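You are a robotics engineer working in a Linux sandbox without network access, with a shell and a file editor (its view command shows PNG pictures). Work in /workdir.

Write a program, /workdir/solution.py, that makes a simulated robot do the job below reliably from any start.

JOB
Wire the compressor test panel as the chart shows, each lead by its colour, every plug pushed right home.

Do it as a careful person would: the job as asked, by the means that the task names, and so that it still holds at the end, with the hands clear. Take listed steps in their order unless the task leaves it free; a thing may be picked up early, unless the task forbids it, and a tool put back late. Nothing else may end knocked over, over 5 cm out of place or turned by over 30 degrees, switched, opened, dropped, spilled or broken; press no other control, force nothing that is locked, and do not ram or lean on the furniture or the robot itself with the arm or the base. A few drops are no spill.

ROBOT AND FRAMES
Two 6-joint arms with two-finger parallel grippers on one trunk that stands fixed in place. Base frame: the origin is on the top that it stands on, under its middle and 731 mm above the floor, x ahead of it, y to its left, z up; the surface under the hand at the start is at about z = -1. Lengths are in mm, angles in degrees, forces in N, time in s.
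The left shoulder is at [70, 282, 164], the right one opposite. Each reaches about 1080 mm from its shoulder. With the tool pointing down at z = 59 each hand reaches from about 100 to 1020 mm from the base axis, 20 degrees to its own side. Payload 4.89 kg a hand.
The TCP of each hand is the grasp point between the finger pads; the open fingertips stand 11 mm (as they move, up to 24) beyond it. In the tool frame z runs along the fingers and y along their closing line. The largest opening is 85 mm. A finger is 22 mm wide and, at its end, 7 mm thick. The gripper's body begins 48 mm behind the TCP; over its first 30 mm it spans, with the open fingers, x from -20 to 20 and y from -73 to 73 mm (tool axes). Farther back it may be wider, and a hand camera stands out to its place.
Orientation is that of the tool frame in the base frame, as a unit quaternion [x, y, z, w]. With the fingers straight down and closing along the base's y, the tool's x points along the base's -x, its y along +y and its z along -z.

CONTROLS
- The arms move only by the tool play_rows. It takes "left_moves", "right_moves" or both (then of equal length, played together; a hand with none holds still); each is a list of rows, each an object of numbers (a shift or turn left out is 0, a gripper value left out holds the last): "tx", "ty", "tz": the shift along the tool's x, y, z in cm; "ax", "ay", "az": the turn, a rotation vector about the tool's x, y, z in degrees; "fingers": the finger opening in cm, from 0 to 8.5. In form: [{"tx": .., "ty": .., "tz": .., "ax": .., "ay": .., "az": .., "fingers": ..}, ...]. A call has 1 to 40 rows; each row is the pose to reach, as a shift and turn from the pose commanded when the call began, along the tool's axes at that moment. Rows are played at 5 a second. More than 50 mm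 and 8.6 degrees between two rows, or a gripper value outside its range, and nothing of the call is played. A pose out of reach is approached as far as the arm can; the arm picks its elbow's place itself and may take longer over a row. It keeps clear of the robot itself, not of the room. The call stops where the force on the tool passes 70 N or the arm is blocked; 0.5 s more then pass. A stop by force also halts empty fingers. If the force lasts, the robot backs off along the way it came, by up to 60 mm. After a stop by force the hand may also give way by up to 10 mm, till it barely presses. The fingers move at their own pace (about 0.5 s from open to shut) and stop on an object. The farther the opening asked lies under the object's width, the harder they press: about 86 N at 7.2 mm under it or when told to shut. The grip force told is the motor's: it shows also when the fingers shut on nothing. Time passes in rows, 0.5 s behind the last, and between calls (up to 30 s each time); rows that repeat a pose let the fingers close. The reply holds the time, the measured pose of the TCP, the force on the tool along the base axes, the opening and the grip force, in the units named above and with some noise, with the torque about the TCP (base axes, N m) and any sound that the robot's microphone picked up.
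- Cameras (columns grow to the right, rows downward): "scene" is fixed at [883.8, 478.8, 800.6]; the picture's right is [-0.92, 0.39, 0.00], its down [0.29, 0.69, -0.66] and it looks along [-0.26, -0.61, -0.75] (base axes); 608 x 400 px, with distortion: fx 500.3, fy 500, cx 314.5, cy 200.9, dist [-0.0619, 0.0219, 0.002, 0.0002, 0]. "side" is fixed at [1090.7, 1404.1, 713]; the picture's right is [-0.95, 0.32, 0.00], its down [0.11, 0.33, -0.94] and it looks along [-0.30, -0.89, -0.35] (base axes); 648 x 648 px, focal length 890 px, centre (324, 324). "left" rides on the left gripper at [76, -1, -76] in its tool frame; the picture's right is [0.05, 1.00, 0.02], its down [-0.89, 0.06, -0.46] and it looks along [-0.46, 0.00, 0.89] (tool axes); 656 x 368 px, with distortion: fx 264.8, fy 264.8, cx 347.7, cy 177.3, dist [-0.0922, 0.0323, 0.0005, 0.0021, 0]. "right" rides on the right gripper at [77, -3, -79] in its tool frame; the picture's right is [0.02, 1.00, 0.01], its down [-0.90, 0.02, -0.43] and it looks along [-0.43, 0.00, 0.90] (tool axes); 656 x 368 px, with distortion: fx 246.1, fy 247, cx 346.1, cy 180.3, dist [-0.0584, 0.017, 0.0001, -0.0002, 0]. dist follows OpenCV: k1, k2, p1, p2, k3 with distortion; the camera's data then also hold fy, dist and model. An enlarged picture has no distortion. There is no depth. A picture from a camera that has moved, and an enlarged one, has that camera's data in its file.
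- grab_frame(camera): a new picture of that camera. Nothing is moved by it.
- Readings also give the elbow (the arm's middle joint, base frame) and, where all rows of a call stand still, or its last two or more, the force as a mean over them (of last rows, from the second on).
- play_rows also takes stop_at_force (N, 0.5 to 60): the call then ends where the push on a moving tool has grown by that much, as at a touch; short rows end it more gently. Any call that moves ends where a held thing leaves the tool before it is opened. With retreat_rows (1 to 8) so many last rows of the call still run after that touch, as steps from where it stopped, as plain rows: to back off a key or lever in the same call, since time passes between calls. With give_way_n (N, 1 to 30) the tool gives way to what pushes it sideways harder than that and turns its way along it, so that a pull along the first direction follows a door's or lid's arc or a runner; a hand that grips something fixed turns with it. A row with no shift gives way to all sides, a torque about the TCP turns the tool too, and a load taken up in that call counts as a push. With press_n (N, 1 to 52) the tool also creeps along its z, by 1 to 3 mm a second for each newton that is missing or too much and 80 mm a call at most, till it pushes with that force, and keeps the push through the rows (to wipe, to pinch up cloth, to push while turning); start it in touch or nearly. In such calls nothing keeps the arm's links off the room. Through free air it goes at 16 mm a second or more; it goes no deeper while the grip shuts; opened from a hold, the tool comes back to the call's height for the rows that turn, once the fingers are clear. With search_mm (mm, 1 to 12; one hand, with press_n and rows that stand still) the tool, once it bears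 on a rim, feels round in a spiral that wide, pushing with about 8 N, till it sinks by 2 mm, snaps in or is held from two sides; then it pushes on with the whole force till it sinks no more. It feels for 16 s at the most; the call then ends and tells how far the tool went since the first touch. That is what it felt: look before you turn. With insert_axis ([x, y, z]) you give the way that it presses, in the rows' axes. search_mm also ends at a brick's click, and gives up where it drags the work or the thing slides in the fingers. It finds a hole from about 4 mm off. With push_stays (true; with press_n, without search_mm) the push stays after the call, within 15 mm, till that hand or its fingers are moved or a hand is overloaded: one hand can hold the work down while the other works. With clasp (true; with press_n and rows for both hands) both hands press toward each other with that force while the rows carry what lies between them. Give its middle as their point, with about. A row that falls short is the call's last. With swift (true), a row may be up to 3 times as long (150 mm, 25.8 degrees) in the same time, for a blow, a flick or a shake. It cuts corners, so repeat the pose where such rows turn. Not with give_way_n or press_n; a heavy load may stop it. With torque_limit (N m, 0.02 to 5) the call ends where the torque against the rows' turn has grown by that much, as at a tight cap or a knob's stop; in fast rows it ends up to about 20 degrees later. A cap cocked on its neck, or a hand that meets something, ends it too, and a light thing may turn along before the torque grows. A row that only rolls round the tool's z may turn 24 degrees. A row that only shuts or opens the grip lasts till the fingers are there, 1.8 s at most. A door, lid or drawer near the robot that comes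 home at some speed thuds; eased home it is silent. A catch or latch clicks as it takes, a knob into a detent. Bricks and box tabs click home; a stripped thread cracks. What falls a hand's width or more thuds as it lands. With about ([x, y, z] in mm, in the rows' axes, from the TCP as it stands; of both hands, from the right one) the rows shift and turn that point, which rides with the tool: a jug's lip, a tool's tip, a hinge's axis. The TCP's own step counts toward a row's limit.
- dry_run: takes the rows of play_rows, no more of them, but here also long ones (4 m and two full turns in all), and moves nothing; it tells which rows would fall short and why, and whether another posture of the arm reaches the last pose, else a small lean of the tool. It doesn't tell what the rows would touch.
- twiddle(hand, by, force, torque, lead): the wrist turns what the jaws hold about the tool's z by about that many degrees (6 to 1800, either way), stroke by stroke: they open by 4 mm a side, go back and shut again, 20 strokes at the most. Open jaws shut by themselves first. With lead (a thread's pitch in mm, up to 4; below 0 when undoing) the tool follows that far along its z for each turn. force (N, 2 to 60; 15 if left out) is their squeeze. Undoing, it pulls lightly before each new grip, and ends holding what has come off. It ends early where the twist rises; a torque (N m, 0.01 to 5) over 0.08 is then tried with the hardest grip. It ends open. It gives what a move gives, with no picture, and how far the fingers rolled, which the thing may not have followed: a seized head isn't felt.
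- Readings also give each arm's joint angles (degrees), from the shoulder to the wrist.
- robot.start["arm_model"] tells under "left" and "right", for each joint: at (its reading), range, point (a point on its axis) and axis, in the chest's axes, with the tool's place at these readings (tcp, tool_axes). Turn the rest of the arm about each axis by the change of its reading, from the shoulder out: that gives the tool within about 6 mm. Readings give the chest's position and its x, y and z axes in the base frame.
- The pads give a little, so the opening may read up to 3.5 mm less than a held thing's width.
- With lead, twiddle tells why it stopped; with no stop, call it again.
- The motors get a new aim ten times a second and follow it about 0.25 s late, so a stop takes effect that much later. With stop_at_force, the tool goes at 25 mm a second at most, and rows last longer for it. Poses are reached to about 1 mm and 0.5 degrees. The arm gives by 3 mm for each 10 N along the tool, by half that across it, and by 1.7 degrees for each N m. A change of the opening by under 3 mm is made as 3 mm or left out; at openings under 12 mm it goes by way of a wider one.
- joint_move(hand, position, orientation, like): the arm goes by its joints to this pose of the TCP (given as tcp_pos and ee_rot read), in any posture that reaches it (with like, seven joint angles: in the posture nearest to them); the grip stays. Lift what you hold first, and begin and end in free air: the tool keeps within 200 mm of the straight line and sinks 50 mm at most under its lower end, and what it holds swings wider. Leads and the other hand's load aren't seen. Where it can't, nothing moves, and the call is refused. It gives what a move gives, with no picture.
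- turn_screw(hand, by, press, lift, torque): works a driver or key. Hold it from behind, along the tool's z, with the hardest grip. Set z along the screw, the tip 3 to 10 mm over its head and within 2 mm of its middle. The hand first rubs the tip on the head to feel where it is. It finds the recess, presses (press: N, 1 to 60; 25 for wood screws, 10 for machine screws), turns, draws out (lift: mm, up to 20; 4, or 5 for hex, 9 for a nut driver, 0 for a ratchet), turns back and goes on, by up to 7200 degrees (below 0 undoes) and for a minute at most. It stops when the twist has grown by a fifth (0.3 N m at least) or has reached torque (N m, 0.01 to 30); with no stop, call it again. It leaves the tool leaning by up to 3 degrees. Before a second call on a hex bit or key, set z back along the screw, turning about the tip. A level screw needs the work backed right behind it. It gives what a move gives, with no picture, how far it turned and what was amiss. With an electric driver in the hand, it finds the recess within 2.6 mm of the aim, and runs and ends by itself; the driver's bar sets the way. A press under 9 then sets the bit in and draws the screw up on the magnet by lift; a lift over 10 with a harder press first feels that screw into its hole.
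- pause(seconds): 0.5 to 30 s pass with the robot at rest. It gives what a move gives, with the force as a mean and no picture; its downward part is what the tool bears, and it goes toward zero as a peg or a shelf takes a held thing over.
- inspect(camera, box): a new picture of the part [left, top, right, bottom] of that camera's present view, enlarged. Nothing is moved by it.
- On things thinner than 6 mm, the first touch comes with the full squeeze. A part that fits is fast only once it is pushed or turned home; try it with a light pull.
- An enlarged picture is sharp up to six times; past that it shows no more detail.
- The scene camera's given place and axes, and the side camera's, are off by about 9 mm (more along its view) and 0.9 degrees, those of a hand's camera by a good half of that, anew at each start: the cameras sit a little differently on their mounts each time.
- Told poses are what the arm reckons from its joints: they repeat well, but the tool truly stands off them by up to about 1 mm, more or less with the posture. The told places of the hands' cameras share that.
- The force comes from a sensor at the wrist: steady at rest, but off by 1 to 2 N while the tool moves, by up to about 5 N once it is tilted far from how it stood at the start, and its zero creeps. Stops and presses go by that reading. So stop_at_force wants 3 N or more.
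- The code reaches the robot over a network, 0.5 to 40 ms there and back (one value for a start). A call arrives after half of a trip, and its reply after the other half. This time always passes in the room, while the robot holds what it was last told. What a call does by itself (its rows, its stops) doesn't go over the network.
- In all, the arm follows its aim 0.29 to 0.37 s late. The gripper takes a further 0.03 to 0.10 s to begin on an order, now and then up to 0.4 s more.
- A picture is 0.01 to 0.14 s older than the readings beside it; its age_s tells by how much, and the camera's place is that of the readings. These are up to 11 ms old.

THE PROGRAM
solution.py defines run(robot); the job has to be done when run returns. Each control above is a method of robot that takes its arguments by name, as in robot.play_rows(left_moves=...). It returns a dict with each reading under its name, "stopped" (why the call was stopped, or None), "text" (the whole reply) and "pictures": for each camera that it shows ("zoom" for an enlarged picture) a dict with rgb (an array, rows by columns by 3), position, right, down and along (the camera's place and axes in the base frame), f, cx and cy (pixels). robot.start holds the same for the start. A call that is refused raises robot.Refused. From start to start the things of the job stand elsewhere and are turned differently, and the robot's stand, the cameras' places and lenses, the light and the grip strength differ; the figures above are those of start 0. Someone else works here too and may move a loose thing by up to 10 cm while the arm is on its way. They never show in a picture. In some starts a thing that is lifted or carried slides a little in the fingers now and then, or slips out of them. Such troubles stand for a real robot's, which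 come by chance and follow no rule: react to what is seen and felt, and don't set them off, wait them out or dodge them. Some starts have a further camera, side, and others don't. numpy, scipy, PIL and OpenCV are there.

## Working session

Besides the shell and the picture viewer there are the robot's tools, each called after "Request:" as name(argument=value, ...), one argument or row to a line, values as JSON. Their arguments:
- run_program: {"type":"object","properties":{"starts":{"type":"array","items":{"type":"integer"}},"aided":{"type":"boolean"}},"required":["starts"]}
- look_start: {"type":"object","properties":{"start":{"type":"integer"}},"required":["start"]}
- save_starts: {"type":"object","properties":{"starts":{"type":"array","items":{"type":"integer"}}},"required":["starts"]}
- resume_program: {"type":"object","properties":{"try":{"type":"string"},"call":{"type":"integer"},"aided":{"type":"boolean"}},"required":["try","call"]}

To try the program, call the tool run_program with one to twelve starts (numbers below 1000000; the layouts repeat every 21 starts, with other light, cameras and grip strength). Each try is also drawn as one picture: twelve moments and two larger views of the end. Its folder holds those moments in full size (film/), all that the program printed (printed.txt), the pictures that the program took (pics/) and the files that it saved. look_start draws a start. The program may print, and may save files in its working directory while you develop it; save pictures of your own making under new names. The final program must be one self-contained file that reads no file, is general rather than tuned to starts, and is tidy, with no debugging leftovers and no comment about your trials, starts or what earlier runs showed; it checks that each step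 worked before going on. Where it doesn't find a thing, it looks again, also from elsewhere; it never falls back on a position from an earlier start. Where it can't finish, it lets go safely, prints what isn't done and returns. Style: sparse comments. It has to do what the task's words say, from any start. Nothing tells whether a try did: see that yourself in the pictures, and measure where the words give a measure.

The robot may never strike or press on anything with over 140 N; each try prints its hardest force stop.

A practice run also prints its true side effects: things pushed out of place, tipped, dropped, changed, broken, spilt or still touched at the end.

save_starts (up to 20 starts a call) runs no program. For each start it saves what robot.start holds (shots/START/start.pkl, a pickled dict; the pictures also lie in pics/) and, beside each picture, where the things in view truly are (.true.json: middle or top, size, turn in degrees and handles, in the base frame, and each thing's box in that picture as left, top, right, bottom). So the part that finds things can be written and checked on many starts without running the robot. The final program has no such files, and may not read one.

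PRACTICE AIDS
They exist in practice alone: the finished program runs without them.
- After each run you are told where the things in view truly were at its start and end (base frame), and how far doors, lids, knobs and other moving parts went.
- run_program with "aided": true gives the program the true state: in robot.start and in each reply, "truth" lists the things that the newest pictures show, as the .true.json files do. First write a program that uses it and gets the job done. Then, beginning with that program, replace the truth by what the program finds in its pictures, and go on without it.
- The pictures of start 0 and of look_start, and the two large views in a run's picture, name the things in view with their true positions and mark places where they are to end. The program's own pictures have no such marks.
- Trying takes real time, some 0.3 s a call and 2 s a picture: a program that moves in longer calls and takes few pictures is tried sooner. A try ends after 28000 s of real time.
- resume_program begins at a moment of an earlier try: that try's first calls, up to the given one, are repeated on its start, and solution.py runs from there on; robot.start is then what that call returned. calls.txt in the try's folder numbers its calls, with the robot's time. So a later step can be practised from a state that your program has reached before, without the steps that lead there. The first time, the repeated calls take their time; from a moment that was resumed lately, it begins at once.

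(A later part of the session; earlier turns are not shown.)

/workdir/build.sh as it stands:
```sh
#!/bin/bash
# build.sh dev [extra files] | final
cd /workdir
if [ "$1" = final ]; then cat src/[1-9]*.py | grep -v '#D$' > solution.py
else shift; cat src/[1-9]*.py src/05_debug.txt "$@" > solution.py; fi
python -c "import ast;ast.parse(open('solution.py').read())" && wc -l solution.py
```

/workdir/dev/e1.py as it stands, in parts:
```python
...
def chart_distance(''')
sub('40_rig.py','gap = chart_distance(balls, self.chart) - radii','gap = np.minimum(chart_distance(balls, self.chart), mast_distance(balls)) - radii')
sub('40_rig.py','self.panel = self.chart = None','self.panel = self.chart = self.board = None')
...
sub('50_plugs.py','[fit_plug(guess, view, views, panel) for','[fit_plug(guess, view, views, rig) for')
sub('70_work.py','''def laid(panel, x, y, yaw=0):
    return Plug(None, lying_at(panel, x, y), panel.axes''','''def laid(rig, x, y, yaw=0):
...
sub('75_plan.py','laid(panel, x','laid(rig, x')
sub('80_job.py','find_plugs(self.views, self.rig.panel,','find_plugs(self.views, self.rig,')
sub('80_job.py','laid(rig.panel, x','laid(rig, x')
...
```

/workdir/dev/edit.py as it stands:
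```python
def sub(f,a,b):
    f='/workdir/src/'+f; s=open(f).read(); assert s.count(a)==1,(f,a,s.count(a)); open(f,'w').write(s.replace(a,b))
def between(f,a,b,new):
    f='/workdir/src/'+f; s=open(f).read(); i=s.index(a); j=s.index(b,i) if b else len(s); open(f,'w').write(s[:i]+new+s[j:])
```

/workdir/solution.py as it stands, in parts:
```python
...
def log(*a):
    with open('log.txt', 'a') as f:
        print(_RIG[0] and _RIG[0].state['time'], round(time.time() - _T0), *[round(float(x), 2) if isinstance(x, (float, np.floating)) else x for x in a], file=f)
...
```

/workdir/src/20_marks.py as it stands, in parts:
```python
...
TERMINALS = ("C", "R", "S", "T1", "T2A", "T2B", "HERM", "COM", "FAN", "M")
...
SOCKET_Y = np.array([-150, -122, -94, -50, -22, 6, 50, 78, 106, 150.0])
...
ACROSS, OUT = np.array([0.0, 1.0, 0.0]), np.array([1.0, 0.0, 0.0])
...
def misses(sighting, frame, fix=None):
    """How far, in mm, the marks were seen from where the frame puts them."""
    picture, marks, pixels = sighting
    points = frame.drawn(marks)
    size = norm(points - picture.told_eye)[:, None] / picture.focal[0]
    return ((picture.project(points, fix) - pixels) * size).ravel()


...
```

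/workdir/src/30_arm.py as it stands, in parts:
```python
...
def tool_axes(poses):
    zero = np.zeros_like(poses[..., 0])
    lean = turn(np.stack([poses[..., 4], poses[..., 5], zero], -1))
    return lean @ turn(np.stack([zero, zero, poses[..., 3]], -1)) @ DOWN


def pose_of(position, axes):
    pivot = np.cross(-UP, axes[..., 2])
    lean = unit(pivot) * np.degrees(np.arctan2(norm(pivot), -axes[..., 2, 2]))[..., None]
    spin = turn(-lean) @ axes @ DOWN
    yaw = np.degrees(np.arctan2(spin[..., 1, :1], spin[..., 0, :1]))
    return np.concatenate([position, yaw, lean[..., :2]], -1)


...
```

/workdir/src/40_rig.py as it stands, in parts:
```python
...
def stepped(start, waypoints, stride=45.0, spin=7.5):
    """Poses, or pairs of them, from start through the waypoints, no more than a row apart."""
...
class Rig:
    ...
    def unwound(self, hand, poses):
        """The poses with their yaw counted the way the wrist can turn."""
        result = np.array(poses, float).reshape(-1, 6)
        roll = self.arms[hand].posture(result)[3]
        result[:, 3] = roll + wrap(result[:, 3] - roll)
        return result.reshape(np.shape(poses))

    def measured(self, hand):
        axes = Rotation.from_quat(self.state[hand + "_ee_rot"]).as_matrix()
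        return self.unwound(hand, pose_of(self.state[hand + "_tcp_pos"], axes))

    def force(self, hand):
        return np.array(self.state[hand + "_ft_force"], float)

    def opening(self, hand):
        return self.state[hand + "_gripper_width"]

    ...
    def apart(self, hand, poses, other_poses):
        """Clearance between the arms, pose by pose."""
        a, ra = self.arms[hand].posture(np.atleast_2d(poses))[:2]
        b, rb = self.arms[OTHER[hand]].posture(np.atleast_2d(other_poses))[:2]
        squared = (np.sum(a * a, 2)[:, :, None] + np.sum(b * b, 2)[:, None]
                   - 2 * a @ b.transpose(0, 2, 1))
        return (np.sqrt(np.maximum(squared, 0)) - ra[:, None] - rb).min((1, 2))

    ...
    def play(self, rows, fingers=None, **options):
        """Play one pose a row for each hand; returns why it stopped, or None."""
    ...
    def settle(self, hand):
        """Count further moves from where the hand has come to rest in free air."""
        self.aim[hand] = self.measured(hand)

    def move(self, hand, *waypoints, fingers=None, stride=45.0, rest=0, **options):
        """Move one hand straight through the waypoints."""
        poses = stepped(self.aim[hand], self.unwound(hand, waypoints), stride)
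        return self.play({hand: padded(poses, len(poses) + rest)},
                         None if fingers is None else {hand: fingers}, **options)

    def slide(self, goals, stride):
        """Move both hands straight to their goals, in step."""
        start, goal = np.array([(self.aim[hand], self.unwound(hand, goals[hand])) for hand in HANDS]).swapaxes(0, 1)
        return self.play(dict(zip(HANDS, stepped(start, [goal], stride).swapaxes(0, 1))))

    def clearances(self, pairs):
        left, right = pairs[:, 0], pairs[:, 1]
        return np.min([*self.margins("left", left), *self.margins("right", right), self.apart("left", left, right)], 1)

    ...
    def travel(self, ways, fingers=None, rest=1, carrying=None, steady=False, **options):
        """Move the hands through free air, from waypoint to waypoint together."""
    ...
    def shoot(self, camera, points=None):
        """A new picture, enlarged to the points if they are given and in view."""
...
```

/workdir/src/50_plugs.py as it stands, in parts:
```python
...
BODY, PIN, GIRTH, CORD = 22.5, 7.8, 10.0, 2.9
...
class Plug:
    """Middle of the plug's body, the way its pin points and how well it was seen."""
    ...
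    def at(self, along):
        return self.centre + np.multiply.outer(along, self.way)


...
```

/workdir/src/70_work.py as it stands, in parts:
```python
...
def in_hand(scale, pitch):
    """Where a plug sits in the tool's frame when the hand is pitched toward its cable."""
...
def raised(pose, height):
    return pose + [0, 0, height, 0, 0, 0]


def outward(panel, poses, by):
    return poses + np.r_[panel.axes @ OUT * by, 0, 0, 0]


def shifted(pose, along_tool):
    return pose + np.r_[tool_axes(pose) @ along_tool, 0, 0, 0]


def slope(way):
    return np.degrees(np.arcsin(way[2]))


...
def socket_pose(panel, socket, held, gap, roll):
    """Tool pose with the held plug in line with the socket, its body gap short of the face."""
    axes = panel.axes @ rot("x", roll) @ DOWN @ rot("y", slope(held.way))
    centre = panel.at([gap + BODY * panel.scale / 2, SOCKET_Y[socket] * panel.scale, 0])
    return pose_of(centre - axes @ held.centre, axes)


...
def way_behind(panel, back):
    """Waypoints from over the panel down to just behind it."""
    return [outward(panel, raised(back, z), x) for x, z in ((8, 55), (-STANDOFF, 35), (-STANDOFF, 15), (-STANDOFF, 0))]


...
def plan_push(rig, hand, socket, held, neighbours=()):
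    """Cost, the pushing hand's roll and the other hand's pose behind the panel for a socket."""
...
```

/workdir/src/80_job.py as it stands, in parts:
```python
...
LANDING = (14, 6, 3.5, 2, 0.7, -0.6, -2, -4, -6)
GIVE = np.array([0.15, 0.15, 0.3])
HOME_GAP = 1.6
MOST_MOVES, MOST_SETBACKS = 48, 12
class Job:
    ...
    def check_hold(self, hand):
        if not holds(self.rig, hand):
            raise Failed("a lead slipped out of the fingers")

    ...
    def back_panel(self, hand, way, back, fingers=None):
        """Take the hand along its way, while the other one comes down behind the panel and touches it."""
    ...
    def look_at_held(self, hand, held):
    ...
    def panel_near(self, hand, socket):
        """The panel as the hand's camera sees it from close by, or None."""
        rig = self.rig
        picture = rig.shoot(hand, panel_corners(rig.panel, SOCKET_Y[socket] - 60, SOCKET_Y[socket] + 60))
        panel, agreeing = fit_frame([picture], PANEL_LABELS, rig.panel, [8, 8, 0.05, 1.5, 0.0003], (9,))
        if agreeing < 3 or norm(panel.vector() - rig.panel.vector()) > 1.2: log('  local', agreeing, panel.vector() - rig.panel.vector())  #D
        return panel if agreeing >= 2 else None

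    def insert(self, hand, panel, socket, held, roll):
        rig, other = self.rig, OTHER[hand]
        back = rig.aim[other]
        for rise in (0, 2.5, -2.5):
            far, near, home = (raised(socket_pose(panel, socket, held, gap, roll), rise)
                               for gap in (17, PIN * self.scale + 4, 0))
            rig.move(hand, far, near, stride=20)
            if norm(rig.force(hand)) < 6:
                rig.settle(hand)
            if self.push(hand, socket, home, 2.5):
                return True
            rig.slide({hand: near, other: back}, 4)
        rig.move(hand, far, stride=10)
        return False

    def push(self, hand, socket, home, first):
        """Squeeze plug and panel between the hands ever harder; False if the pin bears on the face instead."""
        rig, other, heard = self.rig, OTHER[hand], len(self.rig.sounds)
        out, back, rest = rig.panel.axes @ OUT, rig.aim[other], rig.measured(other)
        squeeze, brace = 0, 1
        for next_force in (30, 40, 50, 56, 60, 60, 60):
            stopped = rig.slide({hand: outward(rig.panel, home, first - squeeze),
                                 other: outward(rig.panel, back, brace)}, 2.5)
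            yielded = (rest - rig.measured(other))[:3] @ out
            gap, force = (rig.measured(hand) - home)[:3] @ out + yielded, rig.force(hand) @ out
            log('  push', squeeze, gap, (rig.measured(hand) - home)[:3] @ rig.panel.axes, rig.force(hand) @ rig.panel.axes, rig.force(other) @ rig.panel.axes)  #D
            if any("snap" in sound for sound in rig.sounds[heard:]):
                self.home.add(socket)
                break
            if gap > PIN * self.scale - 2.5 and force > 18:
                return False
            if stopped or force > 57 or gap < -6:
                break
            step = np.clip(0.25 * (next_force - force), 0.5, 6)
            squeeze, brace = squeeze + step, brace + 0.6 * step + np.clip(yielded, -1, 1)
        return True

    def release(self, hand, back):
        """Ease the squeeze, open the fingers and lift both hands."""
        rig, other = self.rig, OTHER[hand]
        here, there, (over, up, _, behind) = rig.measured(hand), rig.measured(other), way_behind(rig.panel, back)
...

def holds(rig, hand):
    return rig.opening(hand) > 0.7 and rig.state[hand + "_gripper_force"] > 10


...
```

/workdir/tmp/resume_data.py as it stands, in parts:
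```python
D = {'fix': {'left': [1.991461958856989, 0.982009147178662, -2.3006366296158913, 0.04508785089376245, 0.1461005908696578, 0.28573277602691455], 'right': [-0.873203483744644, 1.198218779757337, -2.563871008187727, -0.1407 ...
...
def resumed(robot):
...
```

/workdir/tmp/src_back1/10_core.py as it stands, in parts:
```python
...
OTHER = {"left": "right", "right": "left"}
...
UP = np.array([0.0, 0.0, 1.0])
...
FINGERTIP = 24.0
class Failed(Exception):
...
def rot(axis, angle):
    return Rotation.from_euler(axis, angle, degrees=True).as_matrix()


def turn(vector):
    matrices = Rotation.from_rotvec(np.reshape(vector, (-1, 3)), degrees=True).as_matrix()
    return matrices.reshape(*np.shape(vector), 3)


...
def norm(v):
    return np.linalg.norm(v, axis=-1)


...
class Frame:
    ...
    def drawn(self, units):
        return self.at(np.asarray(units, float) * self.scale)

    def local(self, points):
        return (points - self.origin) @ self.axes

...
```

View /workdir/tmp/m.png

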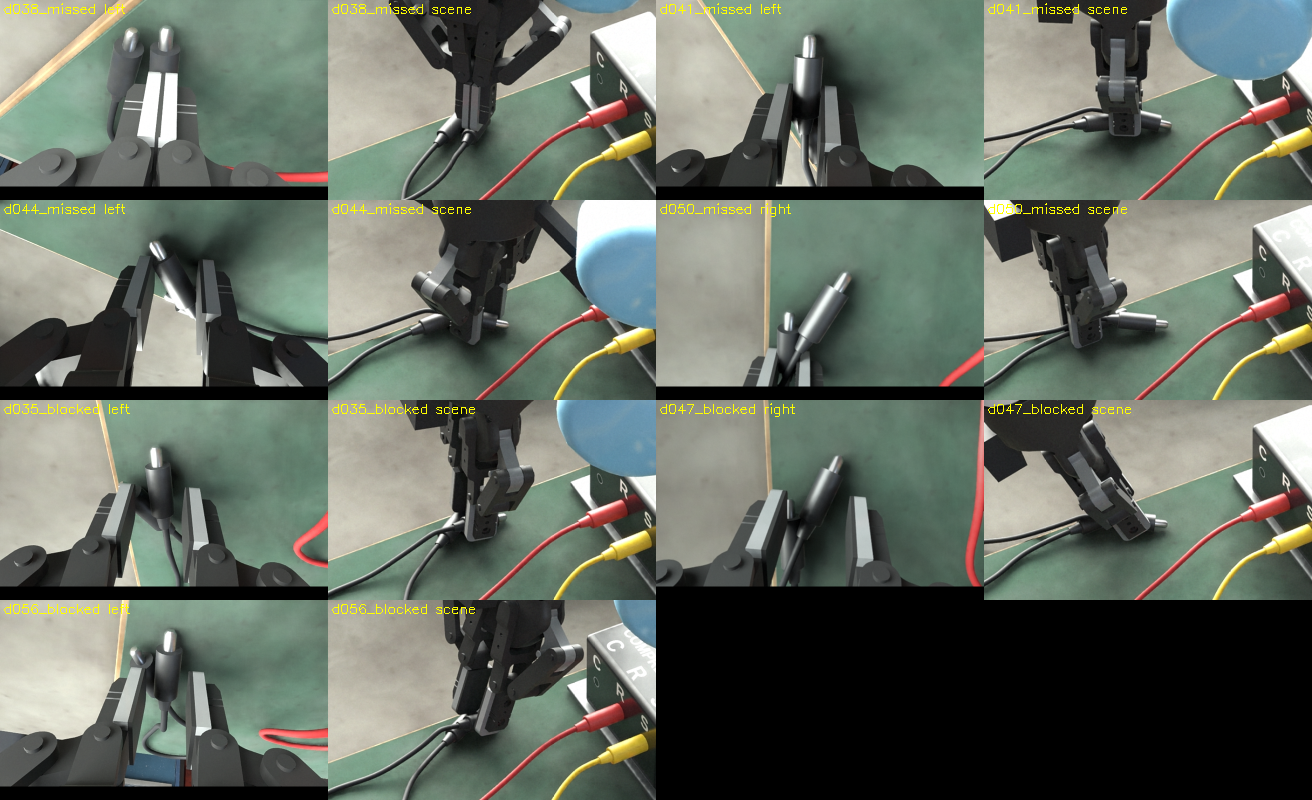

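```bash
cd /workdir && for s in 53 60; do grep -B7 -A7 "FAILED" runs/027_start$s/log.txt | grep -v " close \| push " | cut -c1-200; echo; done; cat src/75_plan.py
```

```text
46.1 127 loose yel0.92(83,159,-31,10) whi0.90(60,21,-31,0) whi0.89(32,14,-31,-50) yel0.88(115,185,-30,-47) red0.85(38,-202,-31,-26) blu0.81(70,-108,-31,17) blu0.76(88,-85,-30,-26) red0.70(92,-176,-31,
46.1 127   grasp 310 blue left None 310.0 360.0 [  70 -108  -31] 8 plug 42.8 [38 -6  7] 27.06
56.2 143   grasp 319 blue left None 310.0 360.0 [  71 -108  -31] 8 plug 51.44 [38 -4  6] 27.06
62.4 153   shut 10.13 [0.2 0.2 2.8]
62.4 153   hoist -85 -85 5 False [[0, 0], [-15, 0], [0, 0], [0, 0], [0, 0], [0, 0]]
65.4 164   :: heard: thud stopped in row 12 (left hand): the held thing left the tool; the commanded pose is now the measured one
67.2 167 FAILED the blue lead is caught
70.7 184 loose yel0.89(83,159,-32,11) whi0.86(60,21,-31,0) yel0.84(115,186,-31,-46) blu0.80(75,-57,-32,-17) whi0.80(32,14,-31,-49) red0.80(38,-203,-31,-25) blu0.80(56,-72,-30,-18) red0.72(91,-176,-31,
70.7 184   grasp 281 white left None 310.0 360.0 [ 60  21 -31] 0 plug 17.67 [ 0  0 -1] 19.05
81.9 201   grasp 271 white left None 310.0 360.0 [ 61  22 -32] 0 plug 7.09 [0 0 0] 19.05
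87.8 209   shut 10.13 [-0.7  0.8  1.1]
87.8 209   hoist 14 14 0 False [[0, 0], [0, 0], [0, 0], [0, 0], [0, 0], [0, 0]]
105.2 248   laid [ 87.06 360.   -23.65] -0.11 11.2

77.9 201   laid [  86.64 -290.    -26.26] 0.51 12.0
81.4 206   way 1 12 [ 90.   500.    28.95 500.    89.12]
84.9 219 loose yel0.86(78,163,-34,57) blu0.86(38,-144,-33,-39) whi0.85(121,29,-34,-15) whi0.85(76,-5,-34,0) red0.84(92,-166,-33,-35) red0.82(56,-227,-33,2) blu0.80(73,-120,-33,-20) yel0.78(102,178,-35
84.9 219   grasp 571 yellow left None -50.0 -100.0 [ 78 163 -34] 8 plug 43.66 [78 -4  0] 27.79
96.0 234   grasp 565 yellow left None -50.0 -100.0 [ 79 163 -33] 0 plug 41.76 [79  2  0] 27.79
106.6 252   shut 14.94 [-0.3 -0.2 -0.3]
110.8 259 FAILED the fingers did not get hold of the yellow lead
114.1 274 loose yel0.91(77,162,-33,51) whi0.86(121,29,-33,-15) blu0.86(38,-144,-33,-39) red0.84(56,-226,-32,3) red0.84(92,-165,-32,-36) yel0.82(104,178,-34,48) whi0.81(76,-5,-33,0) blu0.80(74,-120,-33
114.1 276   grasp 607 yellow right None -50.0 -100.0 [104 178 -34] 8 plug 77.08 [70 -9  3] 27.79
114.1 276   way 1 15 [ 92.05 500.    40.94 500.    27.04]
127.5 295   grasp 585 yellow right None -50.0 -100.0 [104 178 -34] 0 plug 59.07 [70  0  0] 27.79
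133.7 305   shut 10.19 [-0.7  0.6  4.7]
133.7 305   hoist 162 162 0 False [[0, 0], [0, 0], [0, 0], [0, 0], [0, 0], [0, 0]]



# ------------------------------------------------------- order of the work
# A lead is lifted clear by one plug, and its other plug is landed in a free lane: a strip
# in front of the panel, named by its y. Leads that a wired loop would cover are parked first.

Move = namedtuple("Move", "cost colour hand socket landing place")
LANES = np.arange(-380.0, 461.0, 10.0)
NEVER = 5000.0


def nearness(ys, span, margin):
    """1 within the span, falling to 0 at the margin outside it."""
    return np.clip(1 - np.maximum(min(span) - ys, ys - max(span)) / margin, 0, 1)


class Planner:
    def __init__(self, rig, wiring):
        panel, held = rig.panel, in_hand(rig.panel.scale, 0)
        self.panel, self.ys = panel, SOCKET_Y * panel.scale
        self.sockets = {colour: [k for k, wire in enumerate(wiring) if wire == colour] for colour in COLOURS}
        spots = np.array([lying_at(rig, 95, y) for y in LANES])
        bases = np.min([norm((spots - arm.base)[:, :2]) for arm in rig.arms.values()], 0)
        self.ground = 140 * nearness(rig.off_board(spots), (-5, 20), 25) + 12 * np.maximum(195 - bases, 0)
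        self.push, self.lay, self.take, self.land = {}, {}, {}, {}
        for hand in HANDS:
            grasps = np.array([[grasp_pose(laid(rig, x, y + dy, yaw), held) for y in LANES]
                               for x, dy, yaw in ((80, 0, 0), *itertools.product((70, 115), (-25, 25), (-40, 40)))])
            rooms = np.array([np.minimum(rig.room(hand, poses), elbow_room(rig, hand, poses)) for poses in grasps])
            poses, costs = carrying_poses(rig, hand, np.concatenate([TOUCHDOWN + y * ACROSS for y in LANES]))
            costs += crowding(elbow_room(rig, hand, poses), 6)
            self.land[hand] = np.minimum(costs.reshape(len(LANES), -1).max(1), NEVER)
            self.lay[hand] = np.minimum(crowding(rooms[0], 6), NEVER)
            self.take[hand] = 500 * np.mean(rooms < 3, 0)
            self.push[hand] = np.minimum([plan_push(rig, hand, k, held)[0] for k in range(len(wiring))], NEVER)

    def span(self, colour):
        return self.ys[self.sockets[colour]]

    def blocked(self, colour, loops, leads):
        return (self.ground + sum(800 * nearness(LANES, self.span(other), 85) ** 2 for other in loops)
                + sum(300 * nearness(LANES, ys, 60) ** 2 for other, ys in leads.items() if other != colour))

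    def beside(self, first, second):
        """How ill each lane suits a plug that is bound for second while its mate is in first."""
        away = (LANES - self.ys[first]) * np.sign(second - first)
        return (400 * nearness(away, (-20, 20), 55) + 60 * (away < 0) + 0.2 * np.abs(away)
                + 0.1 * np.maximum(np.abs(away) - 230, 0) ** 2
                + np.min([self.take[hand] + self.lay[hand] / 10 + self.push[hand][second] for hand in HANDS], 0))

    def wirings(self, colour, blocked):
        moves = []
        for first, second in itertools.permutations(self.sockets[colour]):
            suits = blocked + self.beside(first, second)
            for hand in HANDS:
                costs = suits + self.land[hand] + self.push[hand][first]
                moves.append(Move(costs.min(), colour, hand, first, *[LANES[costs.argmin()]] * 2))
        return moves

    def parkings(self, colour, blocked):
        later = np.min([self.lay[hand] + self.take[hand] / 4 + self.push[hand][self.sockets[colour]].min()
                        for hand in HANDS], 0)
        moves = []
        for hand, step in itertools.product(HANDS, (-50, 50)):
            costs = (300 + self.lay[hand] + later - later.min() + blocked - 0.1 * np.abs(LANES)
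                     + np.interp(LANES + step, LANES, self.land[hand] + blocked, NEVER, NEVER))
            moves.append(Move(costs.min(), colour, hand, None, LANES[costs.argmin()] + step, LANES[costs.argmin()]))
        return moves

    def finishings(self, colour, socket, loops, leads):
        """Ways to go on with a lead that has one plug in."""
        first, = set(self.sockets[colour]) - {socket}
        suits, moves = self.blocked(colour, loops, leads) + self.beside(first, socket), []
        for hand in HANDS:
            costs = suits + self.lay[hand]
            moves += [Move(self.push[hand][socket], colour, hand, socket, None, LANES[costs.argmin()]),
                      Move(300 + costs.min(), colour, hand, None, None, LANES[costs.argmin()])]
        return moves

    def rehearse(self, order, loops, leads):
        """The choice of moves at each step when the leads are wired in this order, with the step's cost."""
        def cheapest(moves):
            takes = {hand: np.interp(leads[moves[0].colour], LANES, self.take[hand]).min() for hand in HANDS}
            return min((move._replace(cost=move.cost + takes[move.hand]) for move in moves), key=lambda m: m.cost)

        leads = dict(leads)
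        for index, colour in enumerate(order):
            for later in range(len(order) - 1, index, -1):
                other = order[later]
                if nearness(leads[other], self.span(colour), 30).any():
                    moves = self.parkings(other, self.blocked(other, (*loops, *order[:later]), leads))
                    move = cheapest(moves)
                    leads[other] = np.array([move.place, move.landing])
                    yield move.cost, moves
            blocked = self.blocked(colour, (*loops, *order[:index]), leads)
            moves = self.wirings(colour, blocked)
            least = min(move.cost for move in moves)
            moves += [move._replace(cost=move.cost + least) for move in self.parkings(colour, blocked)]
            yield cheapest(moves).cost, moves
            del leads[colour]

    def openings(self, loops, leads, misses):
        """The ways to begin the best order of work."""
        best = (np.inf, [])
        for order in itertools.permutations(leads):
            total, first = 0, None
            for cost, moves in self.rehearse(order, loops, leads):
                total += cost if first else cost + 150 * misses[moves[0].colour] ** 2
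                first = first or moves
                if total >= best[0]:
                    break
            else:
                best = (total, first)
                self.last = (total, order)  #D
        return best[1]
```

```bash
cd /workdir && cat dev/edit.py && cp -r src tmp/src_back2 && cd dev && python - <<'EOF'
from edit import *
between('80_job.py', "    def insert(self, hand, panel, socket, held, roll):", "def holds(rig, hand):", '''    def insert(self, hand, panel, socket, held, roll):
        rig, other = self.rig, OTHER[hand]
        back, idle = rig.aim[other], rig.force(hand)
        for rise in (0, -2.5, 2.5):
            far, near, home = (raised(socket_pose(panel, socket, held, gap, roll), rise)
                               for gap in (17, PIN * self.scale + 4, 0))
            rig.move(hand, far, near, stride=20)
            self.check_hold(hand)
            if norm(rig.force(hand) - idle) < 5:
                rig.settle(hand)
            if self.push(hand, socket, home, 2.5, idle):
                return True
            rig.slide({hand: near, other: back}, 4)
        rig.move(hand, far, stride=10)
        return False

    def push(self, hand, socket, home, first, idle):
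        """Squeeze plug and panel between the hands till it snaps; False if the pin bears on the face instead."""
        rig, other, heard = self.rig, OTHER[hand], len(self.rig.sounds)
        axes, back, rest = rig.panel.axes, rig.aim[other], rig.measured(other)
        offset, brace = OUT * first, 1
        for _ in range(16):
            stopped = rig.slide({hand: home + np.r_[axes @ offset, 0, 0, 0],
                                 other: outward(rig.panel, back, brace)}, 2.5)
            yielded = (rest - rig.measured(other))[:3] @ axes @ OUT
            gap = (rig.measured(hand) - home)[:3] @ axes @ OUT + yielded
            force, *side_force = (rig.force(hand) - idle) @ axes
            load = max(norm(rig.force(either)) for either in HANDS)
            log('  push', _, offset, gap, (rig.measured(hand) - home)[:3] @ axes, (rig.force(hand) - idle) @ axes, rig.force(other) @ axes)  #D
            if any("snap" in sound for sound in rig.sounds[heard:]):
                self.home.add(socket)
                break
            if gap > PIN * self.scale - 2 and force > 22:
                return False
            if stopped or load > HARDEST_PUSH or gap < -6:
                break
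            # A plug that is pressed sideways jams, so the hand gives way to that.
            step = np.clip(0.12 * (HARDEST_PUSH + 4 - load), 0.8, 4.5)
            offset = offset + np.r_[-step, np.clip(GIVE * np.array(side_force), -2, 2) * (gap < PIN * self.scale - 2)]
            brace += 0.6 * step + np.clip(yielded, -1, 1)
        return True

    def release(self, hand, back):
        """Ease the squeeze, open the fingers and lift both hands."""
        rig, other = self.rig, OTHER[hand]
        over, *down = way_behind(rig.panel, back)
        for _ in range(3):
            here, there = rig.measured(hand), rig.measured(other)
            if not rig.play({hand: [(rig.aim[hand] + here) / 2] + [here] * 4,
                             other: [(rig.aim[other] + there) / 2, there, rig.unwound(other, down[-1])]},
                            {hand: np.array([0, 0, 0, 1, 1]) * (GIRTH * self.scale + 5)}):
                break
        if holds(rig, hand):
            rig.move(hand, rig.measured(hand), fingers=GIRTH * self.scale + 9, rest=3)
        if holds(rig, hand):
            raise Failed("the fingers did not let go of a plug")
        away = shifted(here, [-3, 0, -35])
        ends = np.array([shifted(here, [-x, 0, -z]) for z in (80, 55) for x in (8, 30, 55)] + [away])
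        room = np.minimum(rig.room(hand, ends), rig.apart(hand, ends, over))
        rig.travel({hand: [away, ends[np.argmax(np.minimum(room, 8))]], other: [down[0], over]}, rest=0)

    def push_again(self, socket, gap):
        """Take a plug that is only partly in its socket and push it home."""
        rig = self.rig
        log('AGAIN', TERMINALS[socket], gap)  #D
        self.misses[socket] += 0.3
        plans = [(*plan_push(rig, hand, socket, held, self.home & {socket - 1, socket + 1}), hand, held)
                 for hand in HANDS for held in (in_hand(self.scale, 0), in_hand(self.scale, 16))]
        _, roll, back, hand, held = min(plans, key=lambda plan: plan[0])
        if back is None:
            raise Failed(f"terminal {TERMINALS[socket]} is out of reach")
        pose = socket_pose(rig.panel, socket, held, gap, roll)
        way = [shifted(pose, -80 * UP), shifted(pose, -30 * UP)]
        if not self.back_panel(hand, way, back, {hand: GIRTH * self.scale + 6}):
            raise Failed("the panel could not be backed")
        rig.settle(hand)
        idle = rig.force(hand)
        if not rig.move(hand, pose, stride=5, stop_at_force=8):
            rig.move(hand, pose, fingers=0, rest=1)
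            if rig.opening(hand) > 0.8 * GIRTH * self.scale:
                self.push(hand, socket, socket_pose(rig.panel, socket, held, 0, roll), gap - 4, idle)
        self.release(hand, back)


''')
sub('80_job.py', '''GIVE = np.array([0.15, 0.15, 0.3])
''', '''GIVE, HARDEST_PUSH = 0.3, 57.0
''')
EOF
cat > main_jam.py <<'EOF'

def run(robot):
    rig, job = resumed(robot)
    hand, other, socket = D['hand'], OTHER[D['hand']], 4
    held = Plug(D['held']['colour'], np.array(D['held']['centre']), np.array(D['held']['way']))
    roll = 30
    log(rig.state['right_gripper_force'])
    held, panel = job.look_at_held(hand, held), job.panel_near(hand, socket)
    held.way = rot('y', -7) @ held.way
    held.centre = held.centre + [0, 0, 1]
    back = rig.aim[other]
    job.insert(hand, panel, socket, held, roll)
    job.release(hand, back)
    log([(p['centre'], p['yaw'], p['tilt']) for p in rig.shoot(hand).truth if 'red bullet' in p['name']])
EOF
cd .. && ./build.sh dev tmp/resume_data.py dev/main_jam.py
```

```text
def sub(f,a,b):
    f='/workdir/src/'+f; s=open(f).read(); assert s.count(a)==1,(f,a,s.count(a)); open(f,'w').write(s.replace(a,b))
def between(f,a,b,new):
    f='/workdir/src/'+f; s=open(f).read(); i=s.index(a); j=s.index(b,i) if b else len(s); open(f,'w').write(s[:i]+new+s[j:])
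2047 solution.py
```

Request:
resume_program(
  try="027_start49",
  call=81,
  aided=true,
)

```text
start 49: the program ran to its end; ended at 177 s after 18 calls; force stops 0; side effects: none; picture: runs/030_start49/film.png
truly, at the start (base frame, mm): black test lead middle [585.0, 82.0, 7.0]; black bullet plug middle [531.0, 25.0, 10.0], turned 66.0 degrees; black bullet plug middle [471.0, 91.0, 10.0], turned 84.0 degrees; red test lead middle [658.0, -213.0, 8.0]; red bullet plug middle [576.0, -220.0, 10.0], turned 96.0 degrees; red bullet plug middle [562.0, -249.0, 10.0], turned 100.0 degrees; yellow test lead middle [576.0, 111.0, 7.0]; yellow bullet plug middle [499.0, 64.0, 10.0], turned 94.0 degrees; yellow bullet plug middle [475.0, 165.0, 10.0], turned 54.0 degrees; blue test lead middle [608.0, -134.0, 7.0]; blue bullet plug middle [511.0, -196.0, 10.0], turned 120.0 degrees; blue bullet plug middle [547.0, -138.0, 10.0], turned 166.0 degrees; white test lead middle [602.0, -69.0, 8.0]; white bullet plug middle [504.0, -105.0, 10.0], turned 117.0 degrees; white bullet plug middle [512.0, -46.0, 10.0], turned 96.0 degrees; blue shirt middle [438.0, -556.0, 39.0], its own corners (two of the hem, then the upper outer ends) [[409.0, -466.0, -1.0], [459.0, -562.0, -3.0], [295.0, -507.0, 8.0], [481.0, -475.0, -3.0]], the middle of its top edge [432.0, -671.0, 0.0], 12% lying open
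truly, at the end (base frame, mm): black test lead middle [585.0, 82.0, 7.0]; black bullet plug middle [530.0, 24.0, 10.0], turned 69.0 degrees; black bullet plug middle [471.0, 91.0, 10.0], turned 86.0 degrees; red test lead middle [592.0, -42.0, 8.0]; red bullet plug middle [575.0, -135.0, 10.0], turned 131.0 degrees; red bullet plug middle [475.0, -74.0, 11.0], turned 110.0 degrees; yellow test lead middle [576.0, 112.0, 7.0]; yellow bullet plug middle [499.0, 64.0, 10.0], turned 95.0 degrees; yellow bullet plug middle [475.0, 165.0, 10.0], turned 55.0 degrees; blue test lead middle [526.0, 401.0, -5.0]; blue bullet plug middle [449.0, 351.0, -2.0], turned 95.0 degrees; blue bullet plug middle [419.0, 406.0, -1.0], turned 111.0 degrees; white test lead middle [540.0, 308.0, -4.0]; white bullet plug middle [442.0, 297.0, -1.0], turned 97.0 degrees; white bullet plug middle [477.0, 250.0, -2.0], turned 142.0 degrees; compressor test panel middle [405.0, -70.0, 38.0], turned 102.0 degrees
```

```bash
cd /workdir && cut -d' ' -f3- runs/030_start49/log.txt | cut -c1-200; cat runs/030_start49/printed.txt | tail -5
```

```text
58.2
  held 0.74 [0.1  0.   1.01] -2.6 [15 27 15]
  push 0 [2.5 0.  0. ] 6.37 [ 6.76 -0.3   1.12] [14.45  0.38 -2.5 ] [-4.87  0.71  0.5 ]
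  push 1 [-2.    0.11 -0.75] 5.97 [ 5.19 -0.86  1.52] [24.19  1.22 -1.5 ] [-14.07  -0.05   0.  ]
  push 2 [-6.42  0.48 -1.2 ] 5.22 [ 4.15 -0.93  1.92] [33.08  1.53 -1.6 ] [-24.76   2.09   1.4 ]
  push 3 [-9.76  0.94 -1.68] 4.83 [ 3.76 -0.84  2.22] [41.43 -0.08 -4.6 ] [-33.18   1.16   2.2 ]
  push 4 [-12.09   0.92  -3.06] 4.41 [ 3.14 -1.31  2.22] [48.46  0.16 -2.3 ] [-40.96   1.71   3.4 ]
  push 5 [-13.6    0.96  -3.75] 4.09 [ 2.61 -1.4   2.22] [49.74  1.71 -3.1 ] [-45.27   2.6    3.7 ]
  push 6 [-14.94   1.47  -4.68] 2.8 [ 1.34 -1.11  1.92] [49.9   0.14 -0.9 ] [-50.48   1.33   3.9 ]
  push 7 [-16.18   1.52  -4.95] 1.54 [ 0.08 -1.23  1.32] [50.28  0.46 -0.7 ] [-54.81   3.05   6.7 ]
  push 8 [-16.98   1.65  -5.16] 0.49 [-0.85 -0.81  0.92] [50.21  0.17 -0.7 ] [-57.94   3.25   4.6 ]
[([575.0, -135.0, 10.0], 131.0, 90), ([475.0, -74.0, 11.0], 110.0, 81)]
```

```bash
cd /workdir/dev && cat > main_jam.py <<'EOF'

def run(robot):
    rig, job = resumed(robot)
    hand, other, socket = D['hand'], OTHER[D['hand']], 4
    held = Plug(D['held']['colour'], np.array(D['held']['centre']), np.array(D['held']['way']))
    roll = 30
    held, panel = job.look_at_held(hand, held), job.panel_near(hand, socket)
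    far, near, home = (socket_pose(panel, socket, held, gap, roll) for gap in (17, PIN * job.scale + 4, 0))
    rig.move(hand, far, near, stride=20, rest=2)
    rig.settle(hand)
    A = panel.axes; F0, M0 = rig.force(hand), np.array(rig.state[hand + '_moment'])
    back, rest = rig.aim[other], rig.measured(other)
    mouth = panel.drawn([0, SOCKET_Y[socket], 0])
    def go(x, y, z, pitch, yaw, brace, tag=''):
        axes = A @ turn([0, pitch, yaw]) @ A.T @ tool_axes(home)
        pivot = held.at((BODY / 2 + PIN - 1) * job.scale)
        pose = pose_of(home[:3] + tool_axes(home) @ pivot + A @ [x, y, z] - axes @ pivot, axes)
        rig.slide({hand: pose, other: outward(panel, back, brace)}, 2.5)
        here = rig.measured(hand); F = rig.force(hand) - F0
        M = (np.array(rig.state[hand + '_moment']) - M0) * 1000
        g = here[:3] + tool_axes(here) @ held.centre
        c = panel.local(g) - panel.local(mouth) - [BODY * job.scale / 2, 0, 0]
        t = [(p['centre'], p['yaw'], p['tilt']) for p in rig.state.get('truth') or [] if 'plug' in p['name'] and norm(p['centre'] - mouth) < 40]
        log(tag, '%.1f %.1f %.1f p%.1f y%.1f' % (x, y, z, pitch, yaw), 'c', c.round(1), 'F', (F @ A).round(1), 'Mm', ((M + np.cross(here[:3] - mouth, F)) @ A).round()[1:], 'Mg', ((M + np.cross(here[:3] - g, F)) @ A).round()[1:], [q[1:] for q in t])
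        return F @ A, c
    for z, pitch, yaw in ((-1, 0, 0), (-1, 7, 0), (-1, -7, 0), (1.5, 0, 0), (-3.5, 0, 0), (-1, 0, 4), (1, -4, 0), (1, 4, 0)):
        go(12, 0, z, pitch, yaw, 0, '*')
        go(5, 0, z, pitch, yaw, 0.5); go(2, 0, z, pitch, yaw, 1.5)
        F, c = go(-1, 0, z, pitch, yaw, 3)
        go(13, 0, z, pitch, yaw, 0, '-')
        panel = job.panel_near(hand, socket) or panel
        home = socket_pose(panel, socket, held, 0, roll); mouth = panel.drawn([0, SOCKET_Y[socket], 0])
EOF
cd .. && ./build.sh dev tmp/resume_data.py dev/main_jam.py
```

```text
2065 solution.py
```

Request:
resume_program(
  try="027_start49",
  call=81,
  aided=true,
)

```text
start 49: the program ran to its end; ended at 215 s after 54 calls; force stops 0; side effects: panel red lead b is still touched; picture: runs/031_start49/film.png
truly, at the start (base frame, mm): black test lead middle [585.0, 82.0, 7.0]; black bullet plug middle [531.0, 25.0, 10.0], turned 66.0 degrees; black bullet plug middle [471.0, 91.0, 10.0], turned 84.0 degrees; red test lead middle [658.0, -213.0, 8.0]; red bullet plug middle [576.0, -220.0, 10.0], turned 96.0 degrees; red bullet plug middle [562.0, -249.0, 10.0], turned 100.0 degrees; yellow test lead middle [576.0, 111.0, 7.0]; yellow bullet plug middle [499.0, 64.0, 10.0], turned 94.0 degrees; yellow bullet plug middle [475.0, 165.0, 10.0], turned 54.0 degrees; blue test lead middle [608.0, -134.0, 7.0]; blue bullet plug middle [511.0, -196.0, 10.0], turned 120.0 degrees; blue bullet plug middle [547.0, -138.0, 10.0], turned 166.0 degrees; white test lead middle [602.0, -69.0, 8.0]; white bullet plug middle [504.0, -105.0, 10.0], turned 117.0 degrees; white bullet plug middle [512.0, -46.0, 10.0], turned 96.0 degrees; blue shirt middle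 [438.0, -556.0, 39.0], its own corners (two of the hem, then the upper outer ends) [[409.0, -466.0, -1.0], [459.0, -562.0, -3.0], [295.0, -507.0, 8.0], [481.0, -475.0, -3.0]], the middle of its top edge [432.0, -671.0, 0.0], 12% lying open
truly, at the end (base frame, mm): black test lead middle [585.0, 82.0, 7.0]; black bullet plug middle [531.0, 24.0, 10.0], turned 69.0 degrees; black bullet plug middle [471.0, 91.0, 10.0], turned 87.0 degrees; red test lead middle [583.0, -46.0, 16.0]; red bullet plug middle [575.0, -137.0, 10.0], turned 136.0 degrees; red bullet plug middle [466.0, -83.0, 42.0], turned 100.0 degrees; yellow test lead middle [576.0, 112.0, 7.0]; yellow bullet plug middle [499.0, 64.0, 10.0], turned 95.0 degrees; yellow bullet plug middle [475.0, 164.0, 10.0], turned 56.0 degrees; blue test lead middle [526.0, 401.0, -5.0]; blue bullet plug middle [449.0, 351.0, -2.0], turned 95.0 degrees; blue bullet plug middle [419.0, 406.0, -1.0], turned 111.0 degrees; white test lead middle [540.0, 308.0, -4.0]; white bullet plug middle [442.0, 297.0, -1.0], turned 97.0 degrees; white bullet plug middle [477.0, 250.0, -2.0], turned 142.0 degrees; compressor test panel middle [408.0, -70.0, 37.0], turned 102.0 degrees
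```

```bash
cd /workdir && cut -d' ' -f3- runs/031_start49/log.txt | cut -c1-200; cat runs/031_start49/printed.txt | tail -5
```

```text
  held 0.73 [-0.11  0.    1.24] -1.78 [15 27 15]
* 12.0 0.0 -1.0 p0.0 y0.0 c [11.   0.  -1.1] F [-0.6  0.  -0.4] Mm [-66. -66.] Mg [-76. -66.] [(103.0, 90)]
 5.0 0.0 -1.0 p0.0 y0.0 c [ 6.3 -0.1 -0.2] F [ 6.5  1.5 -0.4] Mm [-111. -108.] Mg [-117. -138.] [(103.0, 89)]
 2.0 0.0 -1.0 p0.0 y0.0 c [ 5.2 -0.1  0. ] F [11.2  2.6  0.2] Mm [-71. -61.] Mg [ -68. -109.] [(103.0, 89)]
 -1.0 0.0 -1.0 p0.0 y0.0 c [ 4.9 -0.2  0.3] F [18.   1.5 -2.2] Mm [-43. -49.] Mg [-87. -79.] [(103.0, 88)]
- 13.0 0.0 -1.0 p0.0 y0.0 c [12.6 -0.2 -1. ] F [-1.3 -0.2  0.1] Mm [-184. -132.] Mg [-183. -126.] [(103.0, 90)]
* 12.0 0.0 -1.0 p7.0 y0.0 c [10.8 -0.2 -3.6] F [-0.5  0.3  0. ] Mm [-97.  -5.] Mg [-98. -13.] [(98.0, 96)]
 5.0 0.0 -1.0 p7.0 y0.0 c [ 6.9 -0.1 -2.5] F [ 6.5  1.7 -2.6] Mm [-79. -29.] Mg [-114.  -62.] [(98.0, 96)]
 2.0 0.0 -1.0 p7.0 y0.0 c [ 5.5 -0.3 -2.7] F [11.4  1.8 -1.4] Mm [-58. -21.] Mg [-53. -58.] [(98.0, 96)]
 -1.0 0.0 -1.0 p7.0 y0.0 c [ 4.7 -0.3 -2.5] F [19.3  2.6 -3.7] Mm [-136.  -41.] Mg [-152.  -92.] [(98.0, 95)]
- 13.0 0.0 -1.0 p7.0 y0.0 c [12.2 -0.  -3.6] F [-0.6 -0.1 -0.2] Mm [-116.  -79.] Mg [-124.  -78.] [(98.0, 97)]
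* 12.0 0.0 -1.0 p-7.0 y0.0 c [11.1 -0.   1.8] F [-1.1 -0.7  0.3] Mm [-145. -141.] Mg [-136. -125.] [(108.0, 82)]
 5.0 0.0 -1.0 p-7.0 y0.0 c [ 6.4 -0.2  2.3] F [ 6.5 -0.6  0.5] Mm [-32. -58.] Mg [-38. -49.] [(108.0, 82)]
 2.0 0.0 -1.0 p-7.0 y0.0 c [ 6.  -0.1  2.6] F [13.8  1.8 -1.8] Mm [  3. -33.] Mg [-66. -68.] [(108.0, 82)]
 -1.0 0.0 -1.0 p-7.0 y0.0 c [ 4.4 -0.7  2.7] F [18.9  1.5 -3.6] Mm [ 19. -41.] Mg [-94. -82.] [(108.0, 81)]
- 13.0 0.0 -1.0 p-7.0 y0.0 c [12.1  0.5  1.7] F [-1.1 -0.8 -0.5] Mm [-138. -124.] Mg [-148. -106.] [(108.0, 82)]
* 12.0 0.0 1.5 p0.0 y0.0 c [12.  -0.1  1.4] F [-0.6 -0.1 -0.4] Mm [-85. -69.] Mg [-94. -67.] [(103.0, 89)]
 5.0 0.0 1.5 p0.0 y0.0 c [ 6.9 -0.   0.8] F [ 6.9 -0.6 -5.7] Mm [-42. -46.] Mg [-160.  -36.] [(103.0, 87)]
 2.0 0.0 1.5 p0.0 y0.0 c [ 5.1 -0.3  1.2] F [12.3  0.5 -7.5] Mm [ -4. -25.] Mg [-152.  -39.] [(104.0, 87)]
 -1.0 0.0 1.5 p0.0 y0.0 c [ 4.5 -0.9  1.8] F [18.8  0.1 -7.9] Mm [17. -8.] Mg [-153.  -30.] [(104.0, 85)]
- 13.0 0.0 1.5 p0.0 y0.0 c [12.4 -0.2  2. ] F [-1.5 -0.3 -0.5] Mm [-180. -146.] Mg [-189. -139.] [(103.0, 86)]
* 12.0 0.0 -3.5 p0.0 y0.0 c [10.7 -0.  -3.4] F [-1.  -0.5  0.1] Mm [-140.  -96.] Mg [-141.  -85.] [(103.0, 86)]
 5.0 0.0 -3.5 p0.0 y0.0 c [ 8.2 -0.  -2.9] F [12.3 -0.4 -3. ] Mm [-112.  -70.] Mg [-139.  -65.] [(104.0, 86)]
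 2.0 0.0 -3.5 p0.0 y0.0 c [ 6.9 -0.3 -2. ] F [17.8  0.9 -1.4] Mm [-173. -119.] Mg [-165. -145.] [(104.0, 85)]
 -1.0 0.0 -3.5 p0.0 y0.0 c [ 3.7 -0.2 -0.4] F [13.8  2.1  3.6] Mm [-49. -72.] Mg [  16. -111.] [(103.0, 89)]
- 13.0 0.0 -3.5 p0.0 y0.0 c [11.5  0.2 -3.6] F [-0.8 -0.3  0.2] Mm [-127.  -99.] Mg [-125.  -91.] [(102.0, 90)]
  local 3 [-1.39 -1.3  -0.   -0.74 -0.  ]
* 12.0 0.0 -1.0 p0.0 y4.0 c [11.1  1.7 -0.7] F [-0.7 -0.5 -0.5] Mm [ -91. -104.] Mg [-103.  -92.] [(106.0, 90)]
 5.0 0.0 -1.0 p0.0 y4.0 c [ 7.   1.5 -0. ] F [ 7.   1.3 -1.5] Mm [-24. -29.] Mg [-53. -46.] [(106.0, 89)]
 2.0 0.0 -1.0 p0.0 y4.0 c [ 5.3  1.4 -0.3] F [12.6  2.2 -4.3] Mm [-12. -43.] Mg [-86. -69.] [(106.0, 89)]
 -1.0 0.0 -1.0 p0.0 y4.0 c [4.3 1.2 0.2] F [18.7  1.3 -5. ] Mm [-35. -48.] Mg [-125.  -50.] [(107.0, 88)]
- 13.0 0.0 -1.0 p0.0 y4.0 c [ 6.   1.4 -0.8] F [-17.6  -1.    1.6] Mm [-88. -73.] Mg [-73. -75.] [(106.0, 91)]
  local 2 [-0.04 -1.34 -0.   -0.65 -0.  ]
* 12.0 0.0 1.0 p-4.0 y0.0 c [11.   0.1  3.4] F [-1.3 -0.5 -0.3] Mm [-185. -120.] Mg [-188. -107.] [(106.0, 86)]
 5.0 0.0 1.0 p-4.0 y0.0 c [ 5.8 -0.   2.8] F [ 6.7 -1.4 -4.2] Mm [-35. -58.] Mg [-132.  -33.] [(106.0, 83)]
 2.0 0.0 1.0 p-4.0 y0.0 c [ 5.4 -0.1  2.8] F [13.8 -0.4 -4.3] Mm [ 13. -22.] Mg [-103.  -19.] [(107.0, 82)]
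 -1.0 0.0 1.0 p-4.0 y0.0 c [ 4.4 -0.9  2.7] F [18.7 -1.3 -6.5] Mm [-37. -72.] Mg [-199.  -69.] [(107.0, 82)]
- 13.0 0.0 1.0 p-4.0 y0.0 c [11.7  0.4  3.2] F [-0.8 -0.  -0.3] Mm [-98. -70.] Mg [-102.  -69.] [(106.0, 83)]
  local 3 [-0.64 -1.29 -0.   -0.87 -0.  ]
* 12.0 0.0 1.0 p4.0 y0.0 c [11.2  0.7 -0.4] F [-0.8  0.3  0.1] Mm [-106.  -39.] Mg [-103.  -46.] [(100.0, 91)]
 5.0 0.0 1.0 p4.0 y0.0 c [ 6.3 -0.8 -0.2] F [ 7.4 -3.1 -2.8] Mm [44. 16.] Mg [-8. 68.] [(101.0, 90)]
 2.0 0.0 1.0 p4.0 y0.0 c [ 5.2 -0.8 -0.1] F [13.5 -2.6 -4.7] Mm [ 8. 48.] Mg [-75.  81.] [(101.0, 90)]
 -1.0 0.0 1.0 p4.0 y0.0 c [ 4.2 -0.6  0.1] F [18.2 -1.2 -6.3] Mm [-41.  -1.] Mg [-150.    5.] [(101.0, 89)]
- 13.0 0.0 1.0 p4.0 y0.0 c [ 6.3 -0.4 -0.6] F [-17.   -3.9   1.3] Mm [-59. -18.] Mg [-44.  69.] [(100.0, 92)]
  local 2 [ 0.57 -1.21 -0.   -0.7  -0.  ]
```

```bash
cd /workdir/dev
python - <<'EOF'
from edit import *
between('80_job.py', "    def push(self, hand, socket, home, first, idle):", "    def release(", '''    def push(self, hand, socket, held, home, first, idle):
        """Squeeze plug and panel between the hands till it snaps; False if the pin bears on the face instead.

        A plug that is askew or pressed sideways jams, so the hand rocks it and gives way to the sides.
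        """
        rig, other, heard = self.rig, OTHER[hand], len(self.rig.sounds)
        axes, back, rest = rig.panel.axes, rig.aim[other], rig.measured(other)
        pin = held.at((BODY / 2 + PIN) * self.scale)
        offset, brace, rocking = OUT * first, 1, [0]

        def shift(which, start, point):
            return (shifted(rig.measured(which), point) - shifted(start, point))[:3] @ axes @ OUT

        for _ in range(14):
            pose = home + np.r_[axes @ offset, 0, 0, 0]
            stopped = rig.slide({hand: [rocked(pose, pin, angle) for angle in rocking],
                                 other: [outward(rig.panel, back, brace)] * len(rocking)}, 2.5)
            yielded = -shift(other, rest, UP * (FINGERTIP - 5))
            gap = shift(hand, home, held.centre) + yielded
            force, *side_force = (rig.force(hand) - idle) @ axes
            load = max(norm(rig.force(either)) for either in HANDS)
            entered = gap < PIN * self.scale - 1.5
            log('  push', _, offset, gap, (shifted(rig.measured(hand), held.centre) - shifted(home, held.centre))[:3] @ axes, (rig.force(hand) - idle) @ axes, rig.force(other) @ axes)  #D
            if any("snap" in sound for sound in rig.sounds[heard:]):
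                self.home.add(socket)
                break
            if force > 22 and not entered:
                return False
            if stopped or load > HARDEST_PUSH or gap < -6:
                break
            step = np.clip(0.12 * (HARDEST_PUSH + 4 - load), 0.8, 4.5)
            offset = offset + np.r_[-step, np.clip(GIVE * np.array(side_force), -2, 2) * entered]
            brace += 0.6 * step + np.clip(yielded, -1, 1)
            rocking = ROCKING * (7 if gap > 2.5 else 2.5) if force > 22 else [0]
        return True

''')
sub('80_job.py', "self.push(hand, socket, home, 2.5, idle)", "self.push(hand, socket, held, home, 2.5, idle)")
sub('80_job.py', "self.push(hand, socket, socket_pose(", "self.push(hand, socket, held, socket_pose(")
sub('80_job.py', "rig.slide({hand: near, other: back}, 4)", "rig.slide({hand: [near], other: [back]}, 4)")
sub('80_job.py', '''GIVE, HARDEST_PUSH = 0.3, 57.0
''', '''GIVE, HARDEST_PUSH = 0.3, 56.0
ROCKING = np.array([0, -1, -2, -1, 0, 1, 2, 1, 0]) / 2
''')
between('40_rig.py', "    def slide(", "    def clearances", '''    def slide(self, ways, stride):
        """Move both hands straight through their waypoints, in step."""
        start = np.array([self.aim[hand] for hand in HANDS])
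        goals = np.stack([self.unwound(hand, ways[hand]) for hand in HANDS], 1)
        return self.play(dict(zip(HANDS, stepped(start, goals, stride).swapaxes(0, 1))))

''')
sub('70_work.py', '''def slope(way):''', '''def rocked(pose, pivot, angle):
    """The pose turned about the closing line through a point of the tool."""
    axes = tool_axes(pose) @ rot("y", angle)
    return pose_of(shifted(pose, pivot)[:3] - axes @ pivot, axes)


def slope(way):''')
EOF
cat > main_jam.py <<'EOF'

def run(robot):
    rig, job = resumed(robot)
    hand, other, socket = D['hand'], OTHER[D['hand']], 4
    held = Plug(D['held']['colour'], np.array(D['held']['centre']), np.array(D['held']['way']))
    roll = 30
    held, panel = job.look_at_held(hand, held), job.panel_near(hand, socket)
    held.way = rot('y', -7) @ held.way
    held.centre = held.centre + [0, 0, 1]
    back = rig.aim[other]
    job.insert(hand, panel, socket, held, roll)
    job.release(hand, back)
    log([(p['centre'], p['yaw'], p['tilt']) for p in rig.shoot(hand).truth if 'red bullet' in p['name']])
EOF
cd .. && ./build.sh dev tmp/resume_data.py dev/main_jam.py
```

```text
2064 solution.py
```

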